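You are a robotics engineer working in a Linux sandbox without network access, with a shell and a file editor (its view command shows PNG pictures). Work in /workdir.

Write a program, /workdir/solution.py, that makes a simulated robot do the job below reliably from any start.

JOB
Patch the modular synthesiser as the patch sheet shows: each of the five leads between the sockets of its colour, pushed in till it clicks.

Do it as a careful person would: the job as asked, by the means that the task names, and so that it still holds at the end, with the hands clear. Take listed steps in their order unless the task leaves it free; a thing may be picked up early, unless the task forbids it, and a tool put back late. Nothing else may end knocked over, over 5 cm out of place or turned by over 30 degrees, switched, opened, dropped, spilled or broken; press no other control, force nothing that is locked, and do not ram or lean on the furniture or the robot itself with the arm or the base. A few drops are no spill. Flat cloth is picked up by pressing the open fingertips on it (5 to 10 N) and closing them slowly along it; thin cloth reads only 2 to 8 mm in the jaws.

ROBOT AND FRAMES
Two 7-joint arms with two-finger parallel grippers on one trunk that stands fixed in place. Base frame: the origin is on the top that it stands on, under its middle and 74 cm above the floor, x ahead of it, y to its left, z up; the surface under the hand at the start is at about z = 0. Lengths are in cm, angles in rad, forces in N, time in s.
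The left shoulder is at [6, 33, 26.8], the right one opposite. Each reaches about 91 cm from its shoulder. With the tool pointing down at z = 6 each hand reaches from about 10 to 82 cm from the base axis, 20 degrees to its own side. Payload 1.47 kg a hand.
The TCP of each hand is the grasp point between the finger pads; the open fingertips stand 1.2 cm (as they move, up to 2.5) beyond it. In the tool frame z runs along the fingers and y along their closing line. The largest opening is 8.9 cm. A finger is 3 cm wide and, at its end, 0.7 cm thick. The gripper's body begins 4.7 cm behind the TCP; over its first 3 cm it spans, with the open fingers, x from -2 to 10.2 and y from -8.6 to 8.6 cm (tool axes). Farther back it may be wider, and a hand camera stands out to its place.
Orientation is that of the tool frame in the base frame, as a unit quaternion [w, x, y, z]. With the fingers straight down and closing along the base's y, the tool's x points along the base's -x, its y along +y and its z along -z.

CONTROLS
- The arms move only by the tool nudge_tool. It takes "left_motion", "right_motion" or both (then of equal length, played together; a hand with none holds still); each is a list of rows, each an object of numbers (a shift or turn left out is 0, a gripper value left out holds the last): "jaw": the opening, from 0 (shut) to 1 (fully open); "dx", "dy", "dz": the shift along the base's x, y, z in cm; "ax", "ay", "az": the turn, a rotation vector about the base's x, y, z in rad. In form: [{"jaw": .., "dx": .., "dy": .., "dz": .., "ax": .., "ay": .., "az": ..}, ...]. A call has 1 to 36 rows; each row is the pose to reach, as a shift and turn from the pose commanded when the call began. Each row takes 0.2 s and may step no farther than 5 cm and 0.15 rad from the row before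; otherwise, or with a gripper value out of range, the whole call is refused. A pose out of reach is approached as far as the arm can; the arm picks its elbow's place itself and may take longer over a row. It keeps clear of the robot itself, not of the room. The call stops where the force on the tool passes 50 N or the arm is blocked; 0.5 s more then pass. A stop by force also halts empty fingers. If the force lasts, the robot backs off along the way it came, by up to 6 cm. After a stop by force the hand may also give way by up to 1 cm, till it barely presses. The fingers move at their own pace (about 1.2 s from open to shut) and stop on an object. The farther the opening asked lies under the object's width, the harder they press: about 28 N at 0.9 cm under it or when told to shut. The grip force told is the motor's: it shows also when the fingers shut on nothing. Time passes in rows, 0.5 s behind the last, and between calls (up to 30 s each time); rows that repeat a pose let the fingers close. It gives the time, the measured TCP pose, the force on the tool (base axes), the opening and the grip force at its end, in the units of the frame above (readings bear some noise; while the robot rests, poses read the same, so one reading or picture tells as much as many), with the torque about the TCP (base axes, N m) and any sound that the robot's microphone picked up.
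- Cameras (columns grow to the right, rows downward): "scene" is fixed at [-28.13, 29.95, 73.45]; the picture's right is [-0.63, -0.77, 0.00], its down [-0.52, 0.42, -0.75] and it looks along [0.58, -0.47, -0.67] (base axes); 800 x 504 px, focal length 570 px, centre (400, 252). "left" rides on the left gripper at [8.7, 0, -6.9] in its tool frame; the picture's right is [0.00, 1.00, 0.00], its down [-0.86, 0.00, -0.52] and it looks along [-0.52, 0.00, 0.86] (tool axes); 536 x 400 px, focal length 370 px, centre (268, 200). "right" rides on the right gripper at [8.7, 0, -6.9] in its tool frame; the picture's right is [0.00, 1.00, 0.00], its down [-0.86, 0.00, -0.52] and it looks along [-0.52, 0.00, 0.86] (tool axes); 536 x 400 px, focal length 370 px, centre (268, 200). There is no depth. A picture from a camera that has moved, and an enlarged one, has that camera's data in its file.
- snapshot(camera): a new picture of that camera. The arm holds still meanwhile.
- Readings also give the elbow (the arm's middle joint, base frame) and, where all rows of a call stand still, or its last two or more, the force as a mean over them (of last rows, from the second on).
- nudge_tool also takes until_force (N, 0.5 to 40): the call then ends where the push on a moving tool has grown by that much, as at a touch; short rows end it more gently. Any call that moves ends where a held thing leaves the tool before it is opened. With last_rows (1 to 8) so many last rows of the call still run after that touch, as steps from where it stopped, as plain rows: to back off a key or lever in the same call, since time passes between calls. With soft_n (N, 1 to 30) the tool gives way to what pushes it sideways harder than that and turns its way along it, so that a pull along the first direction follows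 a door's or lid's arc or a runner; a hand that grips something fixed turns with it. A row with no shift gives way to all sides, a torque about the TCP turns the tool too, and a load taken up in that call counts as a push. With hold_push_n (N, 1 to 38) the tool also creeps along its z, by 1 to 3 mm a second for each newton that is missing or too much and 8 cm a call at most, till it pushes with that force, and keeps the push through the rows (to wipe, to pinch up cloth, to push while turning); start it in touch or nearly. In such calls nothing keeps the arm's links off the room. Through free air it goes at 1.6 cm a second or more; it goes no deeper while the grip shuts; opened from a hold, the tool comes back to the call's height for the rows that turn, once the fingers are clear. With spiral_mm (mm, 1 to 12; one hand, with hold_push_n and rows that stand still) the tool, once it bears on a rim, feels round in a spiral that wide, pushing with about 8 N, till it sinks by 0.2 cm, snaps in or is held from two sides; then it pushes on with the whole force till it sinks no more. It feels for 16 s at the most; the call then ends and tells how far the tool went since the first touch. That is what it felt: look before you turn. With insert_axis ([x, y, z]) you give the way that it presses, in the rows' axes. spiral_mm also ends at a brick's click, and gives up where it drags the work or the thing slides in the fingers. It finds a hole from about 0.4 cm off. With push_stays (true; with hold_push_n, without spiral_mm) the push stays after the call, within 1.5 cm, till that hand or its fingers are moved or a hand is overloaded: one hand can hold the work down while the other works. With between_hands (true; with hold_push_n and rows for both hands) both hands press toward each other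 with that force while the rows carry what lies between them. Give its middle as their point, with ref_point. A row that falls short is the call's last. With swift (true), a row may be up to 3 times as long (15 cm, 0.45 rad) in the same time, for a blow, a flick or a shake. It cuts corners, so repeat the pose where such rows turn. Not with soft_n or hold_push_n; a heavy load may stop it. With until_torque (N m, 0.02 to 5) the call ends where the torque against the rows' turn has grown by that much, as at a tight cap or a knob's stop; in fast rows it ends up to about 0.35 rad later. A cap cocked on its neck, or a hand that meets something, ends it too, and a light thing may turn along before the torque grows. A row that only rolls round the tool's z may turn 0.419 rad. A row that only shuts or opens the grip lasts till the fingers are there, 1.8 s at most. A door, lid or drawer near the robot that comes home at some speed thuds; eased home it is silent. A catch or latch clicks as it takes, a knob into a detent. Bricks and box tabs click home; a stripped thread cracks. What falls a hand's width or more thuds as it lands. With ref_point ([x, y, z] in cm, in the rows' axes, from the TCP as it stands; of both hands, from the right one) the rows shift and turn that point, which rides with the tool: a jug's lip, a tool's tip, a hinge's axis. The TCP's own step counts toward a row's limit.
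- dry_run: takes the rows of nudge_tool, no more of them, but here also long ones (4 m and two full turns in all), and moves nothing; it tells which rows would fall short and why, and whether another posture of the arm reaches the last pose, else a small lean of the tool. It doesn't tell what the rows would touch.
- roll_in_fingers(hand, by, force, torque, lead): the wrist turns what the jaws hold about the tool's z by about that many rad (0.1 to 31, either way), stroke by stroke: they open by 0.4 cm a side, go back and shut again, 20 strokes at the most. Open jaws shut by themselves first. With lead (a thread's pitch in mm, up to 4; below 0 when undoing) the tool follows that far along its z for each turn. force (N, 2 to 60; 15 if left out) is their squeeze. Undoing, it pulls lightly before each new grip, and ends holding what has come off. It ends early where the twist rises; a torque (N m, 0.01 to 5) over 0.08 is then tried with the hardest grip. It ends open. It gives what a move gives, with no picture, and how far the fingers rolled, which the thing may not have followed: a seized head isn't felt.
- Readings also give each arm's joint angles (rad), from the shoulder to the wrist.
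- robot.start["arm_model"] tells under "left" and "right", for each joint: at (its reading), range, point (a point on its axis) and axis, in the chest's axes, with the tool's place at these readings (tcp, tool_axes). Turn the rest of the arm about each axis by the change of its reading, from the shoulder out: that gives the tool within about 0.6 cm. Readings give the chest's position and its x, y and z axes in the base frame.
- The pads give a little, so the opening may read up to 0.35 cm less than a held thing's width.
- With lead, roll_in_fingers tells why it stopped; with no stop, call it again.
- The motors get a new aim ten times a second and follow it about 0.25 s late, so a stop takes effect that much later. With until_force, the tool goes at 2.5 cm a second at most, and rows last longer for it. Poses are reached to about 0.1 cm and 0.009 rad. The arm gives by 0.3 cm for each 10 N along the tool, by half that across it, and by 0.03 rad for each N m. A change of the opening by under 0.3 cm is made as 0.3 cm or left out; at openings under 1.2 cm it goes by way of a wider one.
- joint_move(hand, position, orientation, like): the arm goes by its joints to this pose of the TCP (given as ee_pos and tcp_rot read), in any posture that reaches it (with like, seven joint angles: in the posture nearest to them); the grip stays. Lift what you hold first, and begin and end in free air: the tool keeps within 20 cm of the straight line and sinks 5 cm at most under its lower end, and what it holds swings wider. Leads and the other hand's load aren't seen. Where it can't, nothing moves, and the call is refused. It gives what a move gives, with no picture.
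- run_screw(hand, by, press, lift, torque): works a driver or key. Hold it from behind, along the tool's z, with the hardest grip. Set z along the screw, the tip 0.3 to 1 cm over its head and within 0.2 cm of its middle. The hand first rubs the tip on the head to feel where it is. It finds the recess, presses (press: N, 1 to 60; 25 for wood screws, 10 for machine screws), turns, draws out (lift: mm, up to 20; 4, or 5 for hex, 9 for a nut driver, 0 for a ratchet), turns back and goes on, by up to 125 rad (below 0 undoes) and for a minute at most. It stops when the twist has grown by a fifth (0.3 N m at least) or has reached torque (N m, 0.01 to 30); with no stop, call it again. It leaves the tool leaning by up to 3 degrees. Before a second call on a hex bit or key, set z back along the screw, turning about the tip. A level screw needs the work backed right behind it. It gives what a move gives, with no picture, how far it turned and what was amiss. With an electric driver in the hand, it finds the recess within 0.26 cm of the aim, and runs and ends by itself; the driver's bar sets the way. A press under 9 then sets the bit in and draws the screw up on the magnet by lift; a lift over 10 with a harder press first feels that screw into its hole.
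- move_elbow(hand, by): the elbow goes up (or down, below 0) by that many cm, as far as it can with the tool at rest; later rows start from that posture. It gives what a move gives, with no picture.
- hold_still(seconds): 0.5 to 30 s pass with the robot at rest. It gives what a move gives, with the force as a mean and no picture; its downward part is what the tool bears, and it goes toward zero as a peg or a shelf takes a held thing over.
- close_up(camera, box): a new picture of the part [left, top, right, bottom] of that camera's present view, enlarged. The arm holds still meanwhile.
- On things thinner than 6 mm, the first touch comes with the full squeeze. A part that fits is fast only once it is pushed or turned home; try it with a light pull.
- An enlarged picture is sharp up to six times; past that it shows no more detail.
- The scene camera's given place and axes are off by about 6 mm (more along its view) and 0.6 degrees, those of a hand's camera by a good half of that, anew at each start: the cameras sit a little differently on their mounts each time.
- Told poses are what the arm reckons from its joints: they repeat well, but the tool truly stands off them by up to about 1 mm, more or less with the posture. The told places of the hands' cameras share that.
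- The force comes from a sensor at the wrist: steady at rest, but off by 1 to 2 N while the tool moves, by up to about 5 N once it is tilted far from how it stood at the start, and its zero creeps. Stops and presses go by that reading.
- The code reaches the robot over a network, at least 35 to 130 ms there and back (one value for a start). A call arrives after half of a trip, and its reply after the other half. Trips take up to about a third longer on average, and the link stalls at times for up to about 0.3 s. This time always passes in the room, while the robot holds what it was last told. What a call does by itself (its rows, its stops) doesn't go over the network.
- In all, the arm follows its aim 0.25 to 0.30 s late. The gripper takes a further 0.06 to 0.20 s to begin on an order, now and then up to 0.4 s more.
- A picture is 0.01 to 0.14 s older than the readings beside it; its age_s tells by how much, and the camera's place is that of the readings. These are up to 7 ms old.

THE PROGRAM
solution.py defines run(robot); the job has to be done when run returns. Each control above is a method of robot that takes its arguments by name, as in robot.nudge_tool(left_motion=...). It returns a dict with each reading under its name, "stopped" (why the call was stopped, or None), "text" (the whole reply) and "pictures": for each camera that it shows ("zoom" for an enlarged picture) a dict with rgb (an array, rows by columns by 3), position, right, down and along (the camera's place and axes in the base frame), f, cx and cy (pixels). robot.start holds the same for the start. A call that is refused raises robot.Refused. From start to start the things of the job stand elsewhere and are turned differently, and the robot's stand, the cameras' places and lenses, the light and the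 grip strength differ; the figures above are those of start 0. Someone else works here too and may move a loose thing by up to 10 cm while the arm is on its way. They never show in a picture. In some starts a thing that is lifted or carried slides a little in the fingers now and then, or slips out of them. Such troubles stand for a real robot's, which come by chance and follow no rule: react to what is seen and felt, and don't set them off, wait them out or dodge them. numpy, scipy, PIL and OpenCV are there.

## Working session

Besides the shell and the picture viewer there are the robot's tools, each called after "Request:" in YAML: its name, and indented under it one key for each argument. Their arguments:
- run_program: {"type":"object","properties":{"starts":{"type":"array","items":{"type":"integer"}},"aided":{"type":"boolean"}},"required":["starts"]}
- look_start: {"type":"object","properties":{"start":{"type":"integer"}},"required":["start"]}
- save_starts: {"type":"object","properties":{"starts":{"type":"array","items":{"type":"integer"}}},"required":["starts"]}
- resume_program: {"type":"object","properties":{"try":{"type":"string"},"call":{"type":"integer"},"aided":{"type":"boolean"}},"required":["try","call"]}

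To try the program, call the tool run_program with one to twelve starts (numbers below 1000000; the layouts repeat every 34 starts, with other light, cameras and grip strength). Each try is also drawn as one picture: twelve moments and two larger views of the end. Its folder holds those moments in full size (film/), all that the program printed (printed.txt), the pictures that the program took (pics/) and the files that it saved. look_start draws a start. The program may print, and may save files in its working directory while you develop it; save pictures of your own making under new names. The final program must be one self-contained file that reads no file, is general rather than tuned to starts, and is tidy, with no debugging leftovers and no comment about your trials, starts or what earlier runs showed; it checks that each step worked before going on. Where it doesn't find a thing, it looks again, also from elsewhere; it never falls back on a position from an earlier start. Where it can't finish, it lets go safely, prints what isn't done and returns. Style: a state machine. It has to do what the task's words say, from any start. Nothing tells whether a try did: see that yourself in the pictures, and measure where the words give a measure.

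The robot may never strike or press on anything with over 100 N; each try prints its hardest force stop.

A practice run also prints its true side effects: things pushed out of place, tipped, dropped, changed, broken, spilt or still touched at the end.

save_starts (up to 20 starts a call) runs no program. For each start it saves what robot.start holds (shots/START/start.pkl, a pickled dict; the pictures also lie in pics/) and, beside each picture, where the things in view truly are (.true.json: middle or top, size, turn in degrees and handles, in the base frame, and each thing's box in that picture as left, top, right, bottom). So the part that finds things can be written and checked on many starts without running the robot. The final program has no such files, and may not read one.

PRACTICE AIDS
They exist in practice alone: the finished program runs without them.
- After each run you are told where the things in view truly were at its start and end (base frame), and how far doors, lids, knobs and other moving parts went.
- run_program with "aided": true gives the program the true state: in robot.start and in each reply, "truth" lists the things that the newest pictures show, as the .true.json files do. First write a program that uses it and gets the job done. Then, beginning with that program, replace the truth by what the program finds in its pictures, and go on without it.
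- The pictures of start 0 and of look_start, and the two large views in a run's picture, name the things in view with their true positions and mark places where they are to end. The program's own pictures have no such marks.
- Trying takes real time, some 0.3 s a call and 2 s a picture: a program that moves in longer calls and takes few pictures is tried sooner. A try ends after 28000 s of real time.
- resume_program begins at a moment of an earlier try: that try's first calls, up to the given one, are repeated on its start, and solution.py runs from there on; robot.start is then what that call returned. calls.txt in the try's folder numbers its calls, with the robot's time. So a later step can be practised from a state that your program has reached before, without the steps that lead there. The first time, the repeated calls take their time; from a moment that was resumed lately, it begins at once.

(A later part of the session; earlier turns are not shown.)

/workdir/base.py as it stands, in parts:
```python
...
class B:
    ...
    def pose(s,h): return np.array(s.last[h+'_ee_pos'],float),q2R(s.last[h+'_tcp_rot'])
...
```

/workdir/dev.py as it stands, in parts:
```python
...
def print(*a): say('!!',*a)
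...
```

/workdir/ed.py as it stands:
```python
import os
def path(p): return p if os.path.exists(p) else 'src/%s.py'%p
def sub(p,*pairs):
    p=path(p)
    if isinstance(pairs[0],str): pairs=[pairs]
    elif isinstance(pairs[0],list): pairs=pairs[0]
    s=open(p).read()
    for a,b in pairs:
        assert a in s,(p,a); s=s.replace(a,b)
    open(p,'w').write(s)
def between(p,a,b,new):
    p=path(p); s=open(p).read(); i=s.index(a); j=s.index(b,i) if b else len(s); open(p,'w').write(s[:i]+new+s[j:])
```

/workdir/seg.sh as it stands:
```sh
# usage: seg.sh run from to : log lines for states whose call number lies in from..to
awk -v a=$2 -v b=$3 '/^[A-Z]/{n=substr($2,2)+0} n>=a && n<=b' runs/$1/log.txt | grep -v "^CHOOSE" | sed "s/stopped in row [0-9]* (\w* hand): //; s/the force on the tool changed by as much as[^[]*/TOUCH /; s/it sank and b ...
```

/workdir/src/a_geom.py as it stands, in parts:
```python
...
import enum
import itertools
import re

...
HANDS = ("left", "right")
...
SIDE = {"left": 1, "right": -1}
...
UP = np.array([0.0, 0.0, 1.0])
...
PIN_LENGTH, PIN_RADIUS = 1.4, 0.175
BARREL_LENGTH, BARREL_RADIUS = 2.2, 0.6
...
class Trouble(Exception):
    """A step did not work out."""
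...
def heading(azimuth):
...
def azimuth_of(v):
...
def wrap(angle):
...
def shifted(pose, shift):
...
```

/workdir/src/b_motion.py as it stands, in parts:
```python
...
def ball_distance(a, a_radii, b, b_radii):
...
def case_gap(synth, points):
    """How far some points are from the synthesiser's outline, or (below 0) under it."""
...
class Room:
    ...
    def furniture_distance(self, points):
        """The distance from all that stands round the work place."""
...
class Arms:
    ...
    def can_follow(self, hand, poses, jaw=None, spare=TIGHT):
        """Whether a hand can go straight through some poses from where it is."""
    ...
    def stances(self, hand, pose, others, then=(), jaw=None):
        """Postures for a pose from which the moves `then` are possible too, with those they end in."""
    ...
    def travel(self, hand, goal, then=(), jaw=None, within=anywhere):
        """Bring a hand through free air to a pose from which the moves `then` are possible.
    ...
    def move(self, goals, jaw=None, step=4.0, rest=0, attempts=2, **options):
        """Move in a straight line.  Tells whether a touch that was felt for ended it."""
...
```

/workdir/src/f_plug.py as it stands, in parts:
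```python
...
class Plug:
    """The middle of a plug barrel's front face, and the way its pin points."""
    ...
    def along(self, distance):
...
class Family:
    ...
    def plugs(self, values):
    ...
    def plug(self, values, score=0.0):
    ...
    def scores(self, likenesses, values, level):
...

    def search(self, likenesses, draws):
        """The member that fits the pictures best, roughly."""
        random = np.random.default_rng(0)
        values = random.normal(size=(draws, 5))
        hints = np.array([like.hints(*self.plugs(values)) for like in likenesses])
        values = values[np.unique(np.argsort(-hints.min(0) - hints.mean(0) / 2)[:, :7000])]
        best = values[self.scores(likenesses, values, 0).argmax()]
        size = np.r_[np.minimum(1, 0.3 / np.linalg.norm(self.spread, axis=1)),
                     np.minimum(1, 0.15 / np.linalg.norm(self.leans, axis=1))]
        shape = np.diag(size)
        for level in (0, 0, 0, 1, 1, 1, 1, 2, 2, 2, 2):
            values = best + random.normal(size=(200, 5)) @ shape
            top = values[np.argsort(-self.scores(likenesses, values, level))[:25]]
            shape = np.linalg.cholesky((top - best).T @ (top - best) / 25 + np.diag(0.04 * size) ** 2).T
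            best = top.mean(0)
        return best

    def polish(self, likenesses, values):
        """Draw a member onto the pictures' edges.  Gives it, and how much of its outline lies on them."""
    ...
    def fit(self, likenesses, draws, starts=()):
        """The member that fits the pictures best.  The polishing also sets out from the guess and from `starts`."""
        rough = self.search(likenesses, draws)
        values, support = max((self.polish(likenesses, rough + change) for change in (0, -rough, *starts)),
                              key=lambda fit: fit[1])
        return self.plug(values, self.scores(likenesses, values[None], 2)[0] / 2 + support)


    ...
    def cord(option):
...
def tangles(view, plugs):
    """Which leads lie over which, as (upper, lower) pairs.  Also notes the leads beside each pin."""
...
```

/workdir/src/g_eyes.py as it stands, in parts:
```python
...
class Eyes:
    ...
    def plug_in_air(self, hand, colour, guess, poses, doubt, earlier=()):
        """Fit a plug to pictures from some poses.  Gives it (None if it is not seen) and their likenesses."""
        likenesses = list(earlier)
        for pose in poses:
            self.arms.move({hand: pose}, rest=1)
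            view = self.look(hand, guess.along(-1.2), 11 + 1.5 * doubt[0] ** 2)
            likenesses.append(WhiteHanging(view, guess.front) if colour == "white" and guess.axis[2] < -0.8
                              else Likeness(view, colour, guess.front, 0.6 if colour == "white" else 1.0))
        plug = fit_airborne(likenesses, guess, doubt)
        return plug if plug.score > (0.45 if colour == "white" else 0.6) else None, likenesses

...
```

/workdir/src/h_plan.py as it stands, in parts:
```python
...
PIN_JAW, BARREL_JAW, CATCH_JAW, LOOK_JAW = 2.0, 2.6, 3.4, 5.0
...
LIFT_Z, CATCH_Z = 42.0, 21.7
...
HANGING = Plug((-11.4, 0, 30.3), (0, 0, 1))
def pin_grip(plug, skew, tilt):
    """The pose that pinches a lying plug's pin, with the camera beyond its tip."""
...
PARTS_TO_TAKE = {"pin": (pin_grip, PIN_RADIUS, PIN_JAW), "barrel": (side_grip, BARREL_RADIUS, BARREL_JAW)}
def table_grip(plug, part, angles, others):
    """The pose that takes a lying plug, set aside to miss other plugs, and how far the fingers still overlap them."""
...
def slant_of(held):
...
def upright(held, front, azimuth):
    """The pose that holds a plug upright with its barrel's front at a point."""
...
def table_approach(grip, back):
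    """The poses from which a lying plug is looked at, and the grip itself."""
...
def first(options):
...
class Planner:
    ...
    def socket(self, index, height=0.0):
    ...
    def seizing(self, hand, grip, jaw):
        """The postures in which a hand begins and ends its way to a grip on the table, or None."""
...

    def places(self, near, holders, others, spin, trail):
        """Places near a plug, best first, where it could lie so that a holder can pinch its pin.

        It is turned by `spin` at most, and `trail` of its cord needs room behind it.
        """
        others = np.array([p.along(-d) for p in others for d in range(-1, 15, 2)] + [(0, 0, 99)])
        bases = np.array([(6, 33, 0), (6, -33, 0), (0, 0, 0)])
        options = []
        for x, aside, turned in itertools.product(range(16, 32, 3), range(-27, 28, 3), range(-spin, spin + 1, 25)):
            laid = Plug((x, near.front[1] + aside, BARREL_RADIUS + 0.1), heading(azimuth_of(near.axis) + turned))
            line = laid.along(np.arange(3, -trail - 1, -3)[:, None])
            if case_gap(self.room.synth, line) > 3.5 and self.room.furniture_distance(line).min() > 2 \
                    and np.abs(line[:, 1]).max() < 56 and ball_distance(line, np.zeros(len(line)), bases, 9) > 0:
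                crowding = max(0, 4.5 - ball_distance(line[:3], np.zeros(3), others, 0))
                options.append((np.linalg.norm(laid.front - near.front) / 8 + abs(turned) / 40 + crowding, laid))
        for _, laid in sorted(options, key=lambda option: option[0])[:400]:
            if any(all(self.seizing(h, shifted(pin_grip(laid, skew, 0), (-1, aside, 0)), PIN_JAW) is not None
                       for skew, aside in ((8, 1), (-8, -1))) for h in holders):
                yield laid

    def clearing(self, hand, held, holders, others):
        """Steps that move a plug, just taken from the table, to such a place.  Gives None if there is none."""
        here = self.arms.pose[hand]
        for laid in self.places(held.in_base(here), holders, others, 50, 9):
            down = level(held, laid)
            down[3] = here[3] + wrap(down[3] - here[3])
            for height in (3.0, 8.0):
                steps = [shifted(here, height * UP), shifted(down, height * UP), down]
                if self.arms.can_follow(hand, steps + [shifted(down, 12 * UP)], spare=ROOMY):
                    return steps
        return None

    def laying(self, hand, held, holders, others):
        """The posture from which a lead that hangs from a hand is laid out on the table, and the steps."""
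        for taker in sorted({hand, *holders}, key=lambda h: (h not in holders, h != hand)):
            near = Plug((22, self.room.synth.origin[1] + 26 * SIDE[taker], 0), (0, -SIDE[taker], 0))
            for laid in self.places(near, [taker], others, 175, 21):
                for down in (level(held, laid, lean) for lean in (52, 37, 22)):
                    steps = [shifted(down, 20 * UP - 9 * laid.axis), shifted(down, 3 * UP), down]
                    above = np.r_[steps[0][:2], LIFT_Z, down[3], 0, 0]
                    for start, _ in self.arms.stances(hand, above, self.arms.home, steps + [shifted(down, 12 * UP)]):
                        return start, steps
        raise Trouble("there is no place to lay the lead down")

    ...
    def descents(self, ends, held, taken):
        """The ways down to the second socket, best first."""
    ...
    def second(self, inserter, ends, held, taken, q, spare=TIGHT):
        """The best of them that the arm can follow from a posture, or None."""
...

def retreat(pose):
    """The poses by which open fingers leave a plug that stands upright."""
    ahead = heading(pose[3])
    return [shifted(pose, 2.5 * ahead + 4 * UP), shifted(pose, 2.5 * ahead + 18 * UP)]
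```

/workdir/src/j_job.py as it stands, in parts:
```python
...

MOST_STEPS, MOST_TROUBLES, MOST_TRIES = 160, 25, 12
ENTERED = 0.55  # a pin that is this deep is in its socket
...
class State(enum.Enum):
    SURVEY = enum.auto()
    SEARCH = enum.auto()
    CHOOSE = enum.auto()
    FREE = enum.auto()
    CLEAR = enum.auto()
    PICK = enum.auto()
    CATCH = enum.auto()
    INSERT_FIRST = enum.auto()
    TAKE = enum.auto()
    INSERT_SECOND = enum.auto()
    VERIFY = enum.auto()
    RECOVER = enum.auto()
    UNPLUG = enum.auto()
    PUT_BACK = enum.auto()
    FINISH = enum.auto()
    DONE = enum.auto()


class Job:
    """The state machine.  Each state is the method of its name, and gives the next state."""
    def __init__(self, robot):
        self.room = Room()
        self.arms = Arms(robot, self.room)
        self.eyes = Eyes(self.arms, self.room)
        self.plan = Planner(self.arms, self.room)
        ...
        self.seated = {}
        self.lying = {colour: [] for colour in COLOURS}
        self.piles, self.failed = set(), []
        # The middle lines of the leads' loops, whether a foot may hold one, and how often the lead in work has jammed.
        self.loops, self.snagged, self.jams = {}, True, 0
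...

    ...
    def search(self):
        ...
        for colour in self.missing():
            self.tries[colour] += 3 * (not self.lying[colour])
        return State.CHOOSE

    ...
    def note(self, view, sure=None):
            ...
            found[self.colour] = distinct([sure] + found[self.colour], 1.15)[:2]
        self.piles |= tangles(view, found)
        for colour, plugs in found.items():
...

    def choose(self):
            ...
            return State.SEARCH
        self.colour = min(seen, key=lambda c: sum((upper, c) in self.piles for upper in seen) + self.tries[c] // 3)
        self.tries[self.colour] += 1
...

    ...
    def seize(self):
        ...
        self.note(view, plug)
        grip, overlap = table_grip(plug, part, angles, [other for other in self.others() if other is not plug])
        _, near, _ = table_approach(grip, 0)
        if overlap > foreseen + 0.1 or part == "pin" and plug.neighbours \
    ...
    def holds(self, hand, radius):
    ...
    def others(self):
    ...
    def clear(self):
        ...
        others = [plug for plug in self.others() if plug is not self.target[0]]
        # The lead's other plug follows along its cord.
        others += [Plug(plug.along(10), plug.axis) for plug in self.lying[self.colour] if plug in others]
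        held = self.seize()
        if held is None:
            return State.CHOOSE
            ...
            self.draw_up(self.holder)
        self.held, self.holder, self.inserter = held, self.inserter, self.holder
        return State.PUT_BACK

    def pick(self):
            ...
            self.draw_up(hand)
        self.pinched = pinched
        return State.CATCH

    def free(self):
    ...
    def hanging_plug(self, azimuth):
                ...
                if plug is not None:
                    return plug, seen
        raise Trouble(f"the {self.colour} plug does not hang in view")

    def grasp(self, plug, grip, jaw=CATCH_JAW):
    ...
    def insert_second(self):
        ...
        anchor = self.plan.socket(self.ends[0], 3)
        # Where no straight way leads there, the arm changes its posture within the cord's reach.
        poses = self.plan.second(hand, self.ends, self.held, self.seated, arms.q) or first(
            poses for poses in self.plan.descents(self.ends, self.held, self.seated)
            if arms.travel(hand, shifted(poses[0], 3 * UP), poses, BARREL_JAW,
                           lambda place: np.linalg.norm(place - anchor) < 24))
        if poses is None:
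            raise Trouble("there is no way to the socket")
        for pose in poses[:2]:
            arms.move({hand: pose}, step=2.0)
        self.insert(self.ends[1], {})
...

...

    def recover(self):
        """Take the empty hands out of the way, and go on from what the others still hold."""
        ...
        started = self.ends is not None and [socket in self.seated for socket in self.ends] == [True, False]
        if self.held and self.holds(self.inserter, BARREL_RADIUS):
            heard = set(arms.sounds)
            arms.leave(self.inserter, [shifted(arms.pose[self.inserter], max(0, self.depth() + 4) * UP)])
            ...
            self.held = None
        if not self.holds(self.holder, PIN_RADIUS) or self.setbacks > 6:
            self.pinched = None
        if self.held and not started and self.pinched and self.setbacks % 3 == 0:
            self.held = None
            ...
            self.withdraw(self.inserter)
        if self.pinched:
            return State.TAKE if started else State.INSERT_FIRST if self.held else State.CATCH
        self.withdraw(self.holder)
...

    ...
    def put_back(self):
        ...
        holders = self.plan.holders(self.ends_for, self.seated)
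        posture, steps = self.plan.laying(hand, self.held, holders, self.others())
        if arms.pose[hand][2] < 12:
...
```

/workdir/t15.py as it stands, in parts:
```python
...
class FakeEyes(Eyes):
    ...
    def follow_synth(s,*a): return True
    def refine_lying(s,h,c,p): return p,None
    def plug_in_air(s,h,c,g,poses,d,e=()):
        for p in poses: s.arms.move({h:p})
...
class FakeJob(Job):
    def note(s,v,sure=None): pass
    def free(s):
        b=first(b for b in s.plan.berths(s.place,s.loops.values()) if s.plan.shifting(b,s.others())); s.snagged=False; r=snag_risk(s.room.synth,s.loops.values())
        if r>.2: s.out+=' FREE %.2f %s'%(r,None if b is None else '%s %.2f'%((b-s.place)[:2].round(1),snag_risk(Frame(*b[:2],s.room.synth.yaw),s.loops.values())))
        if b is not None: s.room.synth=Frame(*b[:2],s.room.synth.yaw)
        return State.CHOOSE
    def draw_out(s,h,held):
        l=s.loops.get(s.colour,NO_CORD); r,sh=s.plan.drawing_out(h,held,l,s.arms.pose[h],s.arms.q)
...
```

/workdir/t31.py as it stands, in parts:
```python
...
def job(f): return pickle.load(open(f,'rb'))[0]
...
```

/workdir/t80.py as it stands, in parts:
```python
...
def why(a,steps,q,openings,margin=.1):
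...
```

```bash
cd /workdir && cat > p21.py <<'EOF'
from ed import *
sub('g_eyes',[("(0.45 if colour == \"white\" else 0.6) else None, likenesses","least else None, likenesses"),
('''        likenesses = list(earlier)
''','''        likenesses, hanging = list(earlier), guess.axis[2] < -0.8
        least = 0.6 if colour != "white" else 0.5 if hanging else 0.45
'''),('''colour == "white" and guess.axis[2] < -0.8''','''colour == "white" and hanging''')])
between('f_plug','    def search(self, likenesses','        size = np.r_[np.minimum(1, 0.3','''    def search(self, likenesses, draws):
        """For each kind of hint, the member that fits the pictures best, roughly."""
        random = np.random.default_rng(0)
        values = random.normal(size=(draws, 5))
        hints = np.array([like.hints(*self.plugs(values)) for like in likenesses])
        chosen = values[np.argsort(-hints.min(0) - hints.mean(0) / 2)[:, :7000]]
        return [self.climb(likenesses, some[self.scores(likenesses, some, 0).argmax()], random) for some in chosen]

    def climb(self, likenesses, best, random):
        """The best member near one, in ever sharper pictures."""
''')
sub('f_plug',('''        rough = self.search(likenesses, draws)
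        values, support = max((self.polish(likenesses, rough + change) for change in (0, -rough, *starts)),
                              key=lambda fit: fit[1])
        return self.plug(values, self.scores(likenesses, values[None], 2)[0] / 2 + support)
''','''        plugs = []
        for rough in self.search(likenesses, draws):
            values, support = max((self.polish(likenesses, rough + change) for change in (0, -rough, *starts)),
                                  key=lambda fit: fit[1])
            plugs.append(self.plug(values, self.scores(likenesses, values[None], 2)[0] / 2 + support))
        return max(plugs, key=lambda plug: plug.score)
'''))
sub('h_plan',('''

def retreat(pose):''','''
    def detour(self, inserter, ends, held, taken):
        """One of them that is begun from above the first socket, or that is left less far, or None."""
        turned = self.arms.pose[inserter][3]
        for end, poses in itertools.product((None, -1), self.descents(ends, held, taken)):
            vias = [[upright(held, self.socket(ends[0], 17) + (ahead, 0, 0), azimuth)]
                    for ahead in (0, 6) for azimuth in (poses[0][3], turned)]
            for via in [[]] + vias:
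                if self.arms.can_follow(inserter, via + poses[:end], BARREL_JAW):
                    return via + poses
        return None


def retreat(pose):'''))
sub('j_job',[('''        poses = self.plan.second(hand, self.ends, self.held, self.seated, arms.q) or first(
            poses for poses in self.plan.descents(self.ends, self.held, self.seated)
            if arms.travel(hand, shifted(poses[0], 3 * UP), poses, BARREL_JAW,
                           lambda place: np.linalg.norm(place - anchor) < 24))
''','''        poses = poses or first(poses for poses in self.plan.descents(self.ends, self.held, self.seated)
                               if arms.travel(hand, shifted(poses[0], 3 * UP), poses, BARREL_JAW,
                                              lambda place: np.linalg.norm(place - anchor) < 26))
'''),
('''        # Where no straight way leads there''','''        poses = self.plan.second(hand, self.ends, self.held, self.seated, arms.q) \\
            or self.plan.detour(hand, self.ends, self.held, self.seated)
        # Where no straight way leads there'''),
('''        for pose in poses[:2]:
            arms.move({hand: pose}, step=2.0)''','''        for pose in poses[:-4]:
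            arms.move({hand: pose}, step=2.0)'''),
('''                    return plug, seen
''','''                    return plug, seen
        self.hanging = HANGING
''')])
EOF
python p21.py; grep -n "\.search(" src/*.py; cat > t91.py <<'EOF'
from t80 import *
j=job('runs/038_start109/job454.pk'); a=j.arms; h=j.inserter
print(np.array(j.plan.detour(h,j.ends,j.held,j.seated)))
EOF
python t91.py; (python t90.py '02[78]_start[45][290]' > tmp/o1.txt 2>&1 &); for s in 104 105 114 115; do echo == $s; grep -v "^ \|^CHOOSE" runs/038_start$s/log.txt | sed "s/ real=[0-9]*//; s/INSERT_FIRST/I1/; s/INSERT_SECOND/I2/; s/[][',()]//g" | awk '/^(I1|I2|TAKE|CATCH|RECOVER)/{printf "%s ",$1; next} {gsub(/left/,"L");gsub(/right/,"R"); printf "\n%s | ",$0}' | cut -c1-90 | head -32; echo; done
```

```text
src/f_plug.py:248:        for rough in self.search(likenesses, draws):
src/f_plug.py:305:    values = family.search([like], 100)
[[ 21.36  -9.91  24.78 -15.94  14.79   0.  ]
 [ 26.51 -24.83  20.78 -15.94  14.79   0.  ]
 [ 26.51 -24.83  14.78 -15.94  14.79   0.  ]
 [ 25.11 -24.85   9.18 -15.94  14.79   0.  ]
 [ 26.51 -24.83   7.78 -15.94  14.79   0.  ]
 [ 28.91 -25.51  11.78 -15.94  14.79   0.  ]
 [ 28.91 -25.51  25.78 -15.94  14.79   0.  ]]
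== 104

SURVEY #0 t=0 None L  | 
FREE #45 t=83 None L  | 
SEARCH #62 t=127 None L  | 
CLEAR #74 t=144 white L barrel 0 -38 | 
PUT_BACK #83 t=184 white R  | 
PICK #91 t=215 white L pin 0 0 | 
CLEAR #95 t=219 white L barrel 0 0 | 
CLEAR #109 t=244 green R barrel 0 -25 | 
PICK #125 t=281 green R pin 0 0 | CATCH I1 TAKE I2 
CLEAR #222 t=434 yellow L barrel 0 -38 | 
PUT_BACK #234 t=477 yellow R  | 
CLEAR #242 t=507 yellow L barrel 12 25 | 
PICK #256 t=539 yellow L pin 0 0 | 
!! PICK: the L hand does not hold the yellow plug | RECOVER 
SEARCH #272 t=566 yellow L  | 
CLEAR #285 t=585 red R barrel 0 -25 | 
PUT_BACK #300 t=631 red L  | 
PICK #308 t=658 red R pin 0 0 | CATCH I1 TAKE 
!! TAKE: the red plug has turned in the fingers | RECOVER TAKE I2 
CLEAR #413 t=830 yellow L barrel 0 0 | 
PICK #427 t=855 yellow L pin 0 0 | 
!! PICK: the L hand does not hold the yellow plug | RECOVER 
SEARCH #443 t=881 yellow L  | 
CLEAR #456 t=899 yellow L barrel 0 0 | 
PICK #470 t=925 white L pin 0 0 | CATCH I1 TAKE 
!! TAKE: the white plug has turned in the fingers | RECOVER TAKE I2 
CLEAR #587 t=1104 blue L barrel 0 -25 | 
PICK #605 t=1145 blue R pin 0 0 | CATCH I1 TAKE I2 
PICK #706 t=1319 yellow L pin 0 0 | 
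swinghand posture lambda place: place2 > floor: | 
SystemError: watchdog | 

== 105

SURVEY #0 t=0 None L  | 
FREE #46 t=84 None L  | 
CLEAR #47 t=84 white L barrel 0 -38 | 
PUT_BACK #56 t=125 white R  | 
PICK #64 t=159 white L pin 0 0 | 
CLEAR #69 t=165 white L barrel 0 0 | 
CLEAR #83 t=192 green R barrel 0 -38 | 
PICK #100 t=233 green R pin 0 0 | CATCH I1 TAKE I2 
CLEAR #192 t=382 yellow L barrel 0 -25 | 
PICK #207 t=415 yellow L pin 0 -8 | CATCH I1 TAKE I2 
CLEAR #320 t=585 red R barrel 0 -38 | 
!! CLEAR: the red lead is caught | RECOVER 
SEARCH #342 t=644 red R  | 
CLEAR #362 t=673 red R barrel 0 25 | 
PUT_BACK #376 t=722 red L  | 
PICK #385 t=762 red L pin -9 -8 | CATCH 
!! CATCH: the red plug hangs awry | RECOVER CATCH I1 TAKE I2 
CLEAR #543 t=998 blue L barrel 0 -25 | 
PUT_BACK #557 t=1050 blue R  | 
CLEAR #565 t=1093 blue L pin 9 -38 | 
!! CLEAR: the L hand does not hold the blue plug | RECOVER 
SEARCH #581 t=1126 blue L  | 
PICK #593 t=1144 blue R pin 0 0 | CATCH I1 
getattrself self.state.name.lower | 
SystemError: watchdog | 
 | 

== 114

SURVEY #0 t=0 None L  | 
FREE #48 t=84 None L  | 
SEARCH #65 t=127 None L  | 
PICK #75 t=142 white L pin 16 -8 | CATCH I1 TAKE I2 
CLEAR #174 t=294 green R barrel 0 -38 | 
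PICK #189 t=328 green R pin 0 0 | CATCH I1 TAKE I2 
PICK #277 t=471 yellow R pin -16 0 | 
!! PICK: there is no way to lift the lead | RECOVER 
SEARCH #302 t=522 yellow R  | 
CLEAR #329 t=559 yellow L barrel 0 0 | 
PUT_BACK #339 t=602 yellow R  | 
PICK #350 t=649 yellow R pin 0 0 | CATCH I1 TAKE I2 
PICK #443 t=813 red R pin 9 0 | CATCH I1 TAKE I2 
CLEAR #540 t=996 blue L barrel 0 -25 | 
PUT_BACK #553 t=1056 blue R  | 
PICK #564 t=1101 blue R pin 0 0 | CATCH I1 TAKE 
SystemError: watchdog | 
 | 

== 115

SURVEY #0 t=0 None L  | 
FREE #47 t=84 None L  | 
CLEAR #48 t=84 white L barrel 0 -25 | 
PUT_BACK #58 t=125 white R  | 
PICK #66 t=163 white L pin 0 0 | CATCH I1 TAKE I2 
CLEAR #158 t=314 green R barrel 0 -38 | 
!! CLEAR: the R hand fell short | RECOVER 
SEARCH #173 t=341 green R  | 
CLEAR #185 t=357 green R barrel 0 -38 | 
PUT_BACK #194 t=396 green L  | 
PICK #202 t=431 green R pin 0 0 | 
PICK #207 t=441 yellow R pin 9 -8 | CATCH I1 TAKE I2 
CLEAR #303 t=595 red R barrel 0 -25 | 
PUT_BACK #320 t=653 red L  | 
PICK #328 t=694 red L pin -9 0 | 
CLEAR #338 t=717 red R barrel 12 -25 | 
PUT_BACK #353 t=771 red L  | 
CLEAR #361 t=812 blue L barrel 0 37 | 
PUT_BACK #377 t=866 blue R  | 
PICK #386 t=903 blue R pin 0 0 | 
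CLEAR #395 t=923 blue L barrel 180 0 | 
CLEAR #414 t=963 green R pin 0 -25 | 
PICK #425 t=985 green R pin 0 0 | 
PICK #429 t=996 green R pin 0 -8 | CATCH I1 TAKE I2 
PICK #519 t=1146 red L pin 16 0 | 
CLEAR #527 t=1163 red R barrel 180 0 | 
PUT_BACK #542 t=1213 red L  | 
CLEAR #550 t=1250 red R barrel 0 0 | 
PUT_BACK #559 t=1292 red L  | 
PICK #567 t=1330 blue R pin 0 0 | 
CLEAR #574 t=1349 blue L barrel 180 0 | 
```

```bash
cd /workdir && sed -i 's/values = family.search(\[like\], 100)/values, = family.search([like], 100)/' src/f_plug.py && cat tmp/o1.txt | tr -d "'" | awk '{print $1,$2,$(NF-5)}' | paste - - - - -; cat > t93.py <<'EOF'
from t80 import *
for D in sorted(glob.glob('runs/038*')):
    L=open(D+'/log.txt').read().split('\n'); S=[(i,l.split()[0],int(l.split()[1][1:])) for i,l in enumerate(L) if l[:1].isupper() and len(l.split())>1 and l.split()[1][0]=='#']
    for (i,st,n),(i2,st2,n2) in zip(S,S[1:]):
        if st in('PICK','CLEAR') and (st2=='CHOOSE' and (st=='PICK' or n2-n<9) or st2=='RECOVER'):
            r=[l for l in L[i+1:i2] if 'refine' in l]
            if not r or 'none' in r[0]: print(D[-3:],n,st,'not seen'); continue
            m=int(r[0].split()[0][1:]); j=job(D+'/job%03d.pk'%n); j2=job(D+'/job%03d.pk'%n2)
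            v=np.array(re.findall(r'-?\d+\.\d*',r[0]),float); plug=Plug(v[1:4],v[4:7]); h=j.holder; exp,part,ang,_=j.target; a=j2.arms
            oth=[o for o in j2.others() if np.linalg.norm(o.front-plug.front)>.3]; pl=[o for o in j2.others() if np.linalg.norm(o.front-plug.front)<=.3]
            fs=table_grip(exp,part,ang,[o for o in j.others() if o is not exp])[1]; grip,ov=table_grip(plug,part,ang,oth)
            print(D[-3:],n,m,st,st2[:3],j.colour,h[0],part,ang,'%.2f'%v[0],plug.front.round(1),'moved %.1f %.0f'%(np.linalg.norm(exp.front-plug.front),wrap(azimuth_of(exp.axis)-azimuth_of(plug.axis))),'ov %.1f/%.1f'%(ov,fs),pl and pl[0].neighbours,st2=='CHOOSE' and why(a,[{h:p} for p in table_approach(grip,0)[1:]],a.q,{h:PARTS_TO_TAKE[part][2]})[:34])
EOF
python t93.py; sed -n '/^def facing/,$p' src/f_plug.py
```

```text
027s42:v073 0.70 0.06	027s50:v076 0.83 0.13	027s59:v064 0.52 2.15	027s59:v069 0.84 0.06	028s42:v077 0.43 2.59
028s42:v082 0.44 2.60	028s42:v087 0.66 0.05	028s50:v076 0.77 0.15	028s50:v099 0.44 1.92	028s50:v104 0.72 0.13
028s50:v109 0.76 0.10	028s50:v129 0.90 0.16	028s50:v152 0.56 0.08		
104 91 94 PICK CHO white l pin (0, 0) 0.79 [31.5 28.9  0.6] moved 0.5 23 ov 0.0/0.0 {'yellow'} ok
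104 256 259 PICK REC yellow l pin (0, 0) 1.01 [31.  47.   0.6] moved 0.1 -0 ov 0.0/0.0 [] False
104 427 430 PICK REC yellow l pin (0, 0) 1.00 [31.  47.   0.6] moved 0.0 0 ov 0.0/0.0 [] False
105 64 68 PICK CHO white l pin (0, 0) 0.67 [30.7 33.4  0.6] moved 0.3 24 ov 0.0/0.0 {'yellow'} ok
105 320 326 CLEAR REC red r barrel (0, -38) 0.91 [  9.1 -20.2   0.6] moved 0.1 -4 ov 0.0/0.0 [] False
105 565 569 CLEAR REC blue l pin (9, -38) 0.76 [32.  30.7  0.6] moved 0.9 2 ov 0.0/0.2 [] False
107 58 61 PICK CHO green r pin (0, 0) 0.80 [ 31.6 -25.2   0.6] moved 0.7 17 ov 0.0/0.0 {'red'} ok
107 186 189 PICK CHO red r pin (0, 0) 0.96 [ 24.9 -52.    0.6] moved 0.1 -11 ov 0.0/0.0 {'green'} ok
114 277 286 PICK REC yellow r pin (-16, 0) 1.11 [30.8 32.7  0.6] moved 0.4 1 ov 0.0/0.0 [] False
115 158 163 CLEAR REC green r barrel (0, -38) 0.99 [ 13.6 -39.7   0.6] moved 0.2 -1 ov 0.0/0.0 [] False
115 202 206 PICK CHO green r pin (0, 0) 0.57 [ 31.5 -32.7   0.6] moved 0.5 26 ov 0.0/0.0 set() step 0 gap -1.63 room -1.63 mast 7
115 328 337 PICK CHO red l pin (-9, 0) 0.94 [ 31.4 -30.    0.6] moved 0.3 25 ov 0.0/0.0 set() step 0 gap -0.48 room -0.48 mast 1
115 386 394 PICK CHO blue r pin (0, 0) 1.01 [31.6 22.   0.6] moved 0.5 -20 ov 0.0/0.0 set() step 1 gap -0.46 room -0.46 mast 1
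115 425 428 PICK CHO green r pin (0, 0) 0.77 [ 33.2 -35.7   0.6] moved 0.0 2 ov 0.0/0.0 set() step 0 gap 0.05 room 0.05 mast 21.
115 519 526 PICK CHO red l pin (16, 0) 0.81 [ 31.1 -30.1   0.6] moved 0.1 11 ov 0.0/0.0 set() step 0 gap 0.02 room 0.02 mast 21.
115 567 573 PICK CHO blue r pin (0, 0) 0.97 [31.5 22.2  0.6] moved 0.5 -23 ov 0.0/0.0 set() step 1 gap -0.14 room -0.14 mast 1
119 305 310 PICK REC yellow r pin (0, 0) 0.96 [12.   9.2  0.6] moved 0.2 -2 ov 0.0/0.0 [] False
127 430 436 CLEAR CHO red r barrel (0, -25) 0.97 [ 22.  -28.2   0.6] moved 0.1 0 ov 0.4/0.0 set() ok
def facing(like, plug):
    """The plug or its reverse, whichever has the cord behind it."""
    reverse = Plug(plug.along(-BARREL_LENGTH), -plug.axis)
    across = unit(np.cross(UP, plug.axis))

    def cord(option):
        lengths = np.linspace(0.3, 3.2, 12)[:, None, None]
        fan = option.along(-BARREL_LENGTH - lengths) + lengths * np.linspace(-0.3, 0.3, 9)[:, None] * across
        return like.view.sample(fan, like.layers[2][..., 0]).mean(0).max()

    return plug if cord(plug) >= cord(reverse) else fit_lying(like, reverse)


def tangles(view, plugs):
    """Which leads lie over which, as (upper, lower) pairs.  Also notes the leads beside each pin."""
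    near = view.on_level(view.centre, 0.0)
    density = 8
    grid = level_grid((0, 48), (near[1] - 30, near[1] + 30), 0.35, density)
    inks = {colour: ink_of(view, colour, view.scale(near)) for colour in plugs}
    masks = {}
    for colour, found in plugs.items():
        marks, _ = ndimage.label((view.sample(grid, inks[colour]) > 0.4) & view.shows(grid), np.ones((3, 3)))
        close = np.zeros(marks.shape, bool)
        for plug in found:
            close |= np.linalg.norm(grid - plug.along(-8), axis=-1) < 9
        sizes = np.bincount(marks.ravel())
        masks[colour] = (close & (marks > 0) & (sizes[marks] > 12)).astype(np.uint8)
        for plug in found:
            across = np.cross(UP, plug.axis)
            spots = np.array([plug.along(t) + s * across for t in np.arange(0.3, 3.4, 0.15)
                              for s in np.arange(-1.7, 1.8, 0.15) if abs(s) > 0.4 or t > 1.9])
            plug.neighbours = {other for other in plugs if (view.sample(spots, inks[other]) > 0.5).sum() > 8
                               and (other != "white" or any(np.linalg.norm(white.front - plug.front) < 20
                                                            for white in plugs[other]))}
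    disc = (polar_grid(1.0, density)[0] <= 1.0).astype(np.uint8)
    gaps = {c: cv2.morphologyEx(mask, cv2.MORPH_CLOSE, disc) > mask for c, mask in masks.items()}
    cover = {(a, b): int((gaps[b] & (masks[a] > 0)).sum()) for a, b in itertools.permutations(masks, 2)}
    return {(a, b) for (a, b), area in cover.items() if area > max(2, 1.5 * cover[b, a])}
```

```bash
cd /workdir && bash seg.sh 038_start104 242 284 170 | head -14; bash seg.sh 038_start104 413 443 170 | head; sed -n '260,266p' runs/038_start104/calls.txt; ls runs/038_start104/pics | sed -n '1,200p' | grep -E "^(25|26|27)" | tr '\n' ' '; python - <<'EOF'
from t31 import *
for f in ('runs/038_start104/job264.pk',):
    pass
import glob
for f in sorted(glob.glob('runs/038_start104/job2[67]*.pk')+glob.glob('runs/038_start104/job43*.pk')+glob.glob('runs/038_start134/job212.pk')+glob.glob('runs/038_start105/job57*.pk')):
    j=job(f); print(f[9:],j.state.name,j.arms.width,j.arms.pose[j.holder],j.arms.force[j.holder])
EOF
python sc.py 038s104:v259 038s104:v430 038s105:v569 038s104:v094 038s105:v068 038s115:v206
```

```text
CLEAR #242 t=507 yellow left ['barrel', (12, 25)]
   #246 refine_lying 0.85 [30.86 32.03  0.6 ] [-0.02 -1.   -0.01] 
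PICK #256 t=539 yellow left ['pin', (0, 0)]
   #259 refine_lying 1.01 [30.97 46.97  0.6 ] [ 0.59 -0.81 -0.01] 
   #262 TOUCH 'left', [32.04, 45.62, 2.88], [-1.5, -0.4, 1.6], 1.95)] 
!! PICK: the left hand does not hold the yellow plug
RECOVER #265 t=554 yellow left 
SEARCH #272 t=566 yellow left 
   [22.02  5.98  0.  ] 3.498095766145661 {('yellow', 'blue'), ('yellow', 'white'), ('white', 'blue')} {'red': [([8.0, -15.0],), ([8.0, -11.0],)], 'yellow': [([22.0, 49.0]
CLEAR #413 t=830 yellow left ['barrel', (0, 0)]
   #416 refine_lying 1.02 [30.87 46.98  0.61] [ 0.59 -0.81 -0.02] 
   #419 TOUCH 'left', [30.27, 47.89, 2.89], [-0.7, 0.1, 0.8], 2.57)] 
PICK #427 t=855 yellow left ['pin', (0, 0)]
   #430 refine_lying 1.00 [31.02 47.01  0.61] [ 0.59 -0.81 -0.01] 
   #433 TOUCH 'left', [32.05, 45.66, 2.85], [-0.8, -0.1, 1.2], 1.95)] 
!! PICK: the left hand does not hold the yellow plug
RECOVER #436 t=869 yellow left 
SEARCH #443 t=881 yellow left 
   [22.05  5.99  0.  ] 3.505095713813075 {('yellow', 'blue'), ('yellow', 'white'), ('white', 'blue')} {'red': [], 'yellow': [([22.0, 49.0], 'white'), ([31.0, 47.0], 'whit
260 546.5 s nudge_tool
261 548.8 s nudge_tool
262 551.5 s nudge_tool
263 552.3 s nudge_tool
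264 554.2 s nudge_tool
265 554.3 s snapshot
266 556.0 s hold_still
253_zoom.json 253_zoom.png 256_scene.json 256_scene.png 261_zoom.json 261_zoom.png 269_scene.json 269_scene.png 278_scene.json 278_scene.png start104/job265.pk RECOVER {'left': 0.0, 'right': 1.99} [ 32.    45.63   3.1  306.25   0.05  -0.1 ] [-1.  -1.7  4.2]
start104/job272.pk SEARCH {'left': 2.61, 'right': 1.99} [ 24.96  50.03  40.   405.28   0.04   0.11] [-0.9 -0.2  0.3]
start104/job436.pk RECOVER {'left': 0.0, 'right': 1.99} [ 32.15  45.68   3.13 666.1    0.16  -0.31] [-0.4 -1.3  4.5]
start105/job574.pk RECOVER {'left': 0.0, 'right': 2.56} [ 32.63  30.1    3.21 277.47 -38.11   0.26] [-0.6  0.4  0.2]
start134/job212.pk RECOVER {'left': 0.0, 'right': 0.32} [  22.    -25.38   51.99 -449.68    0.16   -0.  ] [ 0.2  0.3 -0.6]
```

View /workdir/tmp/a.png

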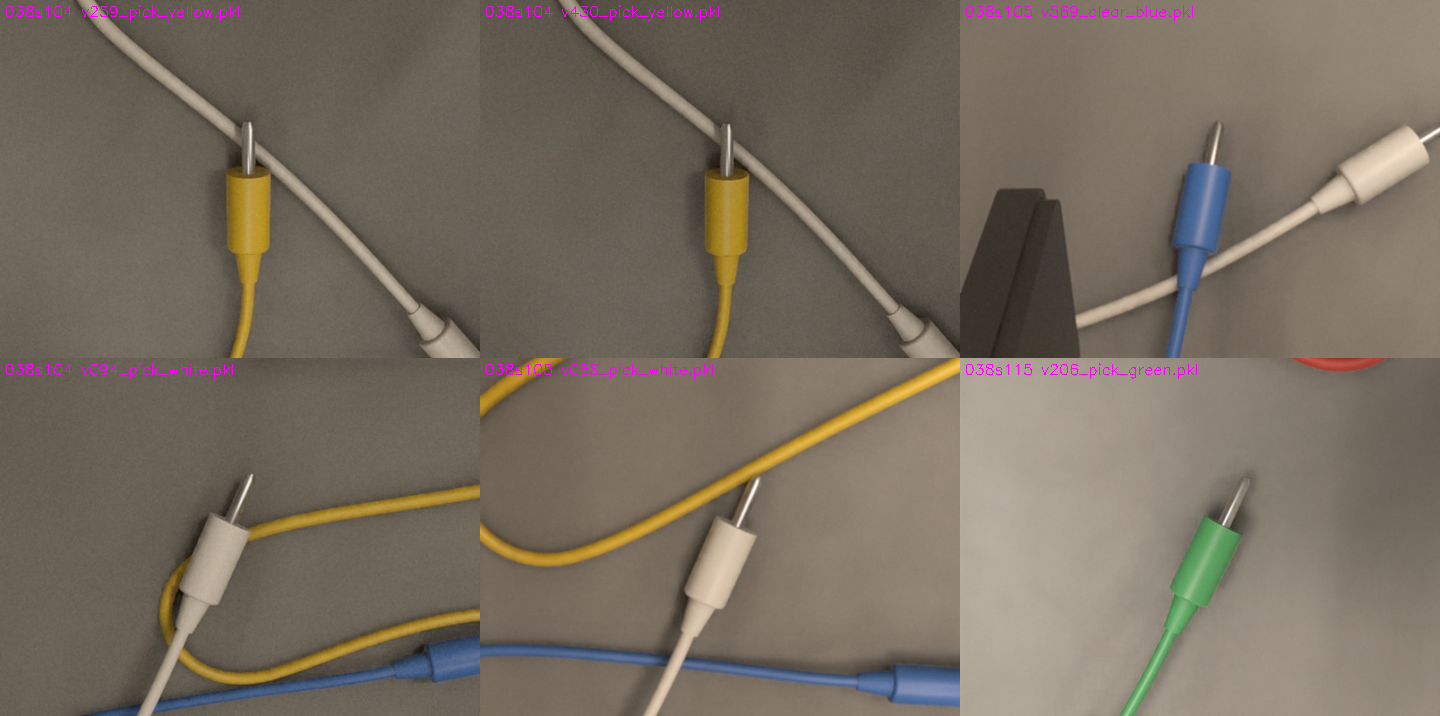

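```bash
cd /workdir && head -12 src/a_geom.py && cat > p22.py <<'EOF'
from ed import *
between('h_plan','    def places(self','    def clearing(self','''    def pinchable(self, plug, holders, probes):
        """Whether one of some hands could pinch a lying plug's pin at each of some skews and shifts."""
        return any(all(self.seizing(hand, shifted(pin_grip(plug, skew, 0), (*shift, 0)), PIN_JAW)
                       for skew, *shift in probes) for hand in holders)

    def places(self, near, holders, others, spin, trail):
        """Places near a plug, best first, where it could lie so that a holder can pinch its pin.

        It is turned by `spin` at most, and `trail` of its cord needs room behind it.
        """
        cords = np.array([p.along(-d) for p in others for d in range(-1, 18, 2)] + [(0, 0, 99)])
        bases = np.array([(6, 33, 0), (6, -33, 0), (0, 0, 0)])
        options = []
        for x, aside, turned in itertools.product(range(16, 32, 3), range(-3 * trail, 3 * trail + 1, 3),
                                                  range(-spin, spin + 1, 25)):
            laid = Plug((x, near.front[1] + aside, BARREL_RADIUS + 0.1), heading(azimuth_of(near.axis) + turned))
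            line = laid.along(np.arange(3, -trail - 1, -3)[:, None])
            if np.abs(line[:, 1]).max() < 58 and case_gap(self.room.synth, line) > 3.5 \\
                    and self.room.furniture_distance(line).min() > 2 \\
                    and ball_distance(line, np.zeros(len(line)), bases, 9) > 0:
                crowding = max(0, 4.5 - ball_distance(line[:3], np.zeros(3), cords, 0))
                cost = np.linalg.norm(laid.front - near.front) / trail + abs(turned) / spin + 1.5 * crowding
                options.append((cost, len(options), laid, False))
        options = sorted(options)[:600]
        while options:
            cost, number, laid, put_off = heapq.heappop(options)
            if put_off or self.pinchable(laid, holders, ((8, -1, 1), (-8, -1, -1))):
                # A plug turns as it is let go, so places with room for that come first.
                if put_off or self.pinchable(laid, holders, ((14, 1.2, 1), (-14, 1.2, -1))):
                    yield laid
                else:
                    heapq.heappush(options, (cost + 4, number, laid, True))

''')
between('h_plan','        for taker in sorted({hand, *holders}','        raise Trouble("there is no place to lay','''        near = Plug((22, self.room.synth.origin[1] + 26 * SIDE[hand], 0), (0, -SIDE[hand], 0))
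        for takers in (holders, HANDS):
            for laid in self.places(near, takers, others, 175, 21):
                for down in (level(held, laid, lean) for lean in (52, 37, 22)):
                    steps = [shifted(down, 20 * UP - 9 * laid.axis), shifted(down, 3 * UP), down]
                    above = np.r_[steps[0][:2], LIFT_Z, down[3], 0, 0]
                    for start, _ in self.arms.stances(hand, above, self.arms.home, steps + [shifted(down, 12 * UP)]):
                        return start, steps
''')
sub('a_geom',('import itertools\n','import heapq\nimport itertools\n'))
sub('f_plug',[('def tangles(view, plugs):','def tangles(view, plugs, known):'),
('''                               and (other != "white" or any(np.linalg.norm(white.front - plug.front) < 20
                                                            for white in plugs[other]))}''','''                               and (other != "white" or any(np.linalg.norm(white.front - plug.front) < 20
                                                            for white in plugs[other] + known[other]))}''')])
sub('j_job',[('tangles(view, found)','tangles(view, found, self.lying)'),('self.tries[c] // 3)','self.tries[c] // 5)'),
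('self.tries[colour] += 3 * (not','self.tries[colour] += 3 * (not'),
('MOST_TRIES = 160, 25, 12','MOST_TRIES = 160, 25, 15'),
('''        # The lead's other plug follows along its cord.
        others += [Plug(plug.along(10), plug.axis) for plug in self.lying[self.colour] if plug in others]
''','''        # The lead's other plug follows along its cord.
        others += [Plug(plug.along(10), plug.axis) for plug in self.lying[self.colour] if plug in others]
        others += self.bad_places
'''),
('''        posture, steps = self.plan.laying(hand, self.held, holders, self.others())''','''        posture, steps = self.plan.laying(hand, self.held, holders, self.others() + self.bad_places)'''),
('''        self.piles, self.failed = set(), []
''','''        self.piles, self.failed, self.bad_places = set(), [], []
'''),
('''        grip, overlap = table_grip(plug, part, angles, [other for other in self.others() if other is not plug])
''','''        if part == "pin":
            self.bad_places.append(Plug(plug.front, -UP))
        grip, overlap = table_grip(plug, part, angles, [other for other in self.others() if other is not plug])
'''),
('''        self.pinched = pinched
        return State.CATCH
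''','''        self.pinched, self.bad_places = pinched, []
        return State.CATCH
''')])
# offline: plugs turn when let go
sub('t15.py',[('''    def refine_lying(s,h,c,p): return p,None
''','''    def refine_lying(s,h,c,p): return getattr(p,'real',p),None
'''),('''    def note(s,v,sure=None): pass
''','''    def note(s,v,sure=None):
        if sure: s.lying[s.colour]=[sure]+s.lying[s.colour][:1]
    def set_down(s,h,held,steps):
        Job.set_down(s,h,held,steps); p=s.lying[s.colour][0]; a=heading(azimuth_of(p.axis)+np.random.choice([-1,1])*(24 if s.state is State.PUT_BACK else 8))
        p.real=Plug(p.along(-1.2)+1.2*a,a); cr=ball_distance(p.along(np.array([[3],[0],[-3]])),np.zeros(3),np.array([o.along(-d) for o in s.others() if o is not p for d in range(-1,18,2)]+[(0,0,99)]),0)
        if s.state is State.PUT_BACK or cr<3.5: s.out+='(%.0f,%.0f,%.0f%s)'%(*p.front[:2],azimuth_of(p.axis),' cr%.1f'%cr if cr<3.5 else '')
''')])
EOF
python p22.py; (python t15.py "[13,2,19]" > tmp/o1.txt 2>&1 &) ; python t15.py "[3,12,8]" > tmp/o2.txt 2>&1; sleep 3; cat tmp/o1.txt tmp/o2.txt
```

```text
"""Patch the modular synthesiser as its patch sheet shows.

A plug lies flat but has to go in upright, so both hands work on each lead.
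The holder picks one plug up by its pin and lifts it till the other one hangs
free.  The inserter takes the hanging plug and pushes it home, then takes the
held plug over and pushes that one home too.

Lengths are in cm, forces in N and angles in degrees (joint angles in rad).
A pose is [x, y, z, azimuth of the hand's camera, tilt, roll].
"""
import contextlib
import copy
13  FREE 0.37 [0.  2.6] 0.00 *wL0/-25 wL *gR0/-38 gR *yL0/-25 yL9/0 *rR0/-25^(28,-45,-120) *rR rL *bL0/37^(25,25,-65) bR | 738s 387c gap 0.1 cpu 76
 2  FREE 1.12 [0.  4.4] 0.23 *wL0/-38^(28,47,120) wL *gR0/-25 gR *yL0/-38(31,30,-108 cr2.0) yL *rR0/-25<2 [-12.   1.  20.  -4.  20.   0.]>^(28,-20,115) rR *bL0/-25 bR | 705s 369c gap 0.1 cpu 39
 3  *gR0/-38 gR yR9/-8 *rR0/-38<1 [-14.   8.  20.   0.  20.   0.]>^(28,-22,115) rL *bL0/-25^(31,30,-90) bR *bL180/0 bR | 648s 331c gap 0.1 cpu 78
12  FREE 0.84 [1.3 2.3] 0.15 wL16/-8 *gR0/-38 gR yL rR9/0<-0 [-20.  -1.  20. -16.  20.   0.]> *bL0/-25<2 [  6.  19.  20. -69.  20.   0.]>^(25,-15,-40) bR | 641s 331c gap 0.1 cpu 49
 8  wL0/-8 *gR0/-38 gR yL *rR0/-38^(22,-53,-145) rR bL0/-8 | 616s 319c gap 0.1 cpu 29
```

```bash
cd /workdir && cat > p23.py <<'EOF'
from ed import *
sub('h_plan',[('def places(self, near, holders, others, spin, trail):','def places(self, near, holders, others, spin, trail, apart):'),
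('''        It is turned by `spin` at most, and `trail` of its cord needs room behind it.
''','''        It is turned by `spin` at most, has room for `trail` of its cord, and lies at least `apart` from other leads.
'''),
('''                crowding = max(0, 4.5 - ball_distance(line[:3], np.zeros(3), cords, 0))
                cost = np.linalg.norm(laid.front - near.front) / trail + abs(turned) / spin + 1.5 * crowding
                options.append((cost, len(options), laid, False))
''','''                gap = ball_distance(line[:3], np.zeros(3), cords, 0)
                cost = np.linalg.norm(laid.front - near.front) / trail + abs(turned) / spin + 1.5 * max(0, 4.5 - gap)
                if gap >= apart:
                    options.append((cost, len(options), laid, False))
'''),('others, 50, 9)','others, 50, 9, 2.8)'),('others, 175, 21)','others, 175, 21, 0)')])
sub('j_job',[
('''        self.held, self.holder, self.inserter = held, self.inserter, self.holder
        return State.PUT_BACK
''','''        return self.to_put_back(held)

    def to_put_back(self, held):
        """Have the lead that the holder has put back.  It is the inserter who does that, so they swap names."""
        self.held, self.pinched, self.holder, self.inserter = held, None, self.inserter, self.holder
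        return State.PUT_BACK
'''),
('''        if self.held and self.holds(self.inserter, BARREL_RADIUS):
            heard''','''        if self.held and self.holds(self.inserter, PIN_RADIUS if slant_of(self.held) > 85 else BARREL_RADIUS):
            heard''') if False else ('def recover','def recover'),
('''        if not self.holds(self.holder, PIN_RADIUS) or self.setbacks > 6:
            self.pinched = None
''','''        if not self.holds(self.holder, PIN_RADIUS) or self.setbacks > 6 and started:
            self.pinched = None
'''),
('''        if self.pinched:
            return State.TAKE''','''        if self.pinched and not self.held and not started and self.setbacks > 4:
            return self.to_put_back(self.pinched)
        if self.pinched:
            return State.TAKE''')])
EOF
python p23.py; cat all15.sh; (python t15.py "[13,2,19,22,24,25,4]" > tmp/o1.txt 2>&1 &) ; (python t15.py "[3,7,11,17,20,31,32]" > tmp/o2.txt 2>&1 &) ; bash seg.sh 038_start105 320 385 190 | grep -v "^   \[" | head -20; bash seg.sh 038_start115 158 172 190 | head -5;  bash seg.sh 038_start119 305 322 190 | head -6; sed -n '/^    def recover/,/^    def unplug/p' src/j_job.py
```

```text
export OMP_NUM_THREADS=1 OPENBLAS_NUM_THREADS=1; python t15.py "range(0,34,2)" > tmp/o0 & python t15.py "range(1,34,2)" > tmp/o1; wait; sort -n tmp/o0 tmp/o1
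CLEAR #320 t=585 red right ['barrel', (0, -38)]
   #326 refine_lying 0.91 [  9.09 -20.21   0.55] [-0.92 -0.39 -0.05] 
   DRAW under 1.2 short 0 (array([-12.,   3.,  20.,   0.]), np.float64(20.0))
   #333 TOUCH 'right', [-1.09, -16.54, 15.5], [1.9, 1.8, 0.8], 1.15)] 
!! CLEAR: the red lead is caught
RECOVER #335 t=633 red right 
SEARCH #342 t=644 red right 
CLEAR #362 t=673 red right ['barrel', (0, 25)]
   #370 refine_lying 1.02 [ -3.05 -14.46   0.58] [-0.99 -0.17 -0.02] 
   DRAW under 1.3 short 0 []
PUT_BACK #376 t=722 red left 
   #382 TOUCH 'right', [31.05, -22.82, 4.79], [0.0, 2.3, 1.9], 1.15)] 
PICK #385 t=762 red left ['pin', (-9, -8)]
   #394 refine_lying 0.79 [ 30.2  -21.04   0.61] [-0.16  0.99 -0.  ] 
CLEAR #158 t=314 green right ['barrel', (0, -38)]
   #163 refine_lying 0.99 [ 13.56 -39.67   0.56] [-0.99 -0.11 -0.04] 
!! CLEAR: the right hand fell short
RECOVER #168 t=334 green right 
PICK #305 t=542 yellow right ['pin', (0, 0)]
   #310 refine_lying 0.96 [12.02  9.2   0.63] [-0.84  0.55  0.01] 
   DRAW under 1.2 short 2 (array([-7.,  4.,  0.,  6.]), np.float64(14.0))
!! PICK: the right hand fell short
RECOVER #322 t=586 yellow right 
    def recover(self):
        """Take the empty hands out of the way, and go on from what the others still hold."""
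        arms = self.arms
        arms.call("hold_still", seconds=1)
        started = self.ends is not None and [socket in self.seated for socket in self.ends] == [True, False]
        if self.held and self.holds(self.inserter, BARREL_RADIUS):
            heard = set(arms.sounds)
            arms.leave(self.inserter, [shifted(arms.pose[self.inserter], max(0, self.depth() + 4) * UP)])
            arms.sounds = heard
        else:
            self.held = None
        if self.held and (self.setbacks > 6 or not 0 < slant_of(self.held) < 38):
            self.held = None
        if not self.holds(self.holder, PIN_RADIUS) or self.setbacks > 6 and started:
            self.pinched = None
        if self.held and not started and self.pinched and self.setbacks % 3 == 0:
            self.held = None
        if not self.held:
            self.withdraw(self.inserter)
        if self.pinched and not self.held and not started and self.setbacks > 4:
            return self.to_put_back(self.pinched)
        if self.pinched:
            return State.TAKE if started else State.INSERT_FIRST if self.held else State.CATCH
        self.withdraw(self.holder)
        if self.held:
            return State.INSERT_SECOND if started else State.PUT_BACK
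        if len(self.surveyed) < 2:
            return State.SURVEY
        return State.CHOOSE if started else State.SEARCH

    def unplug(self):
```

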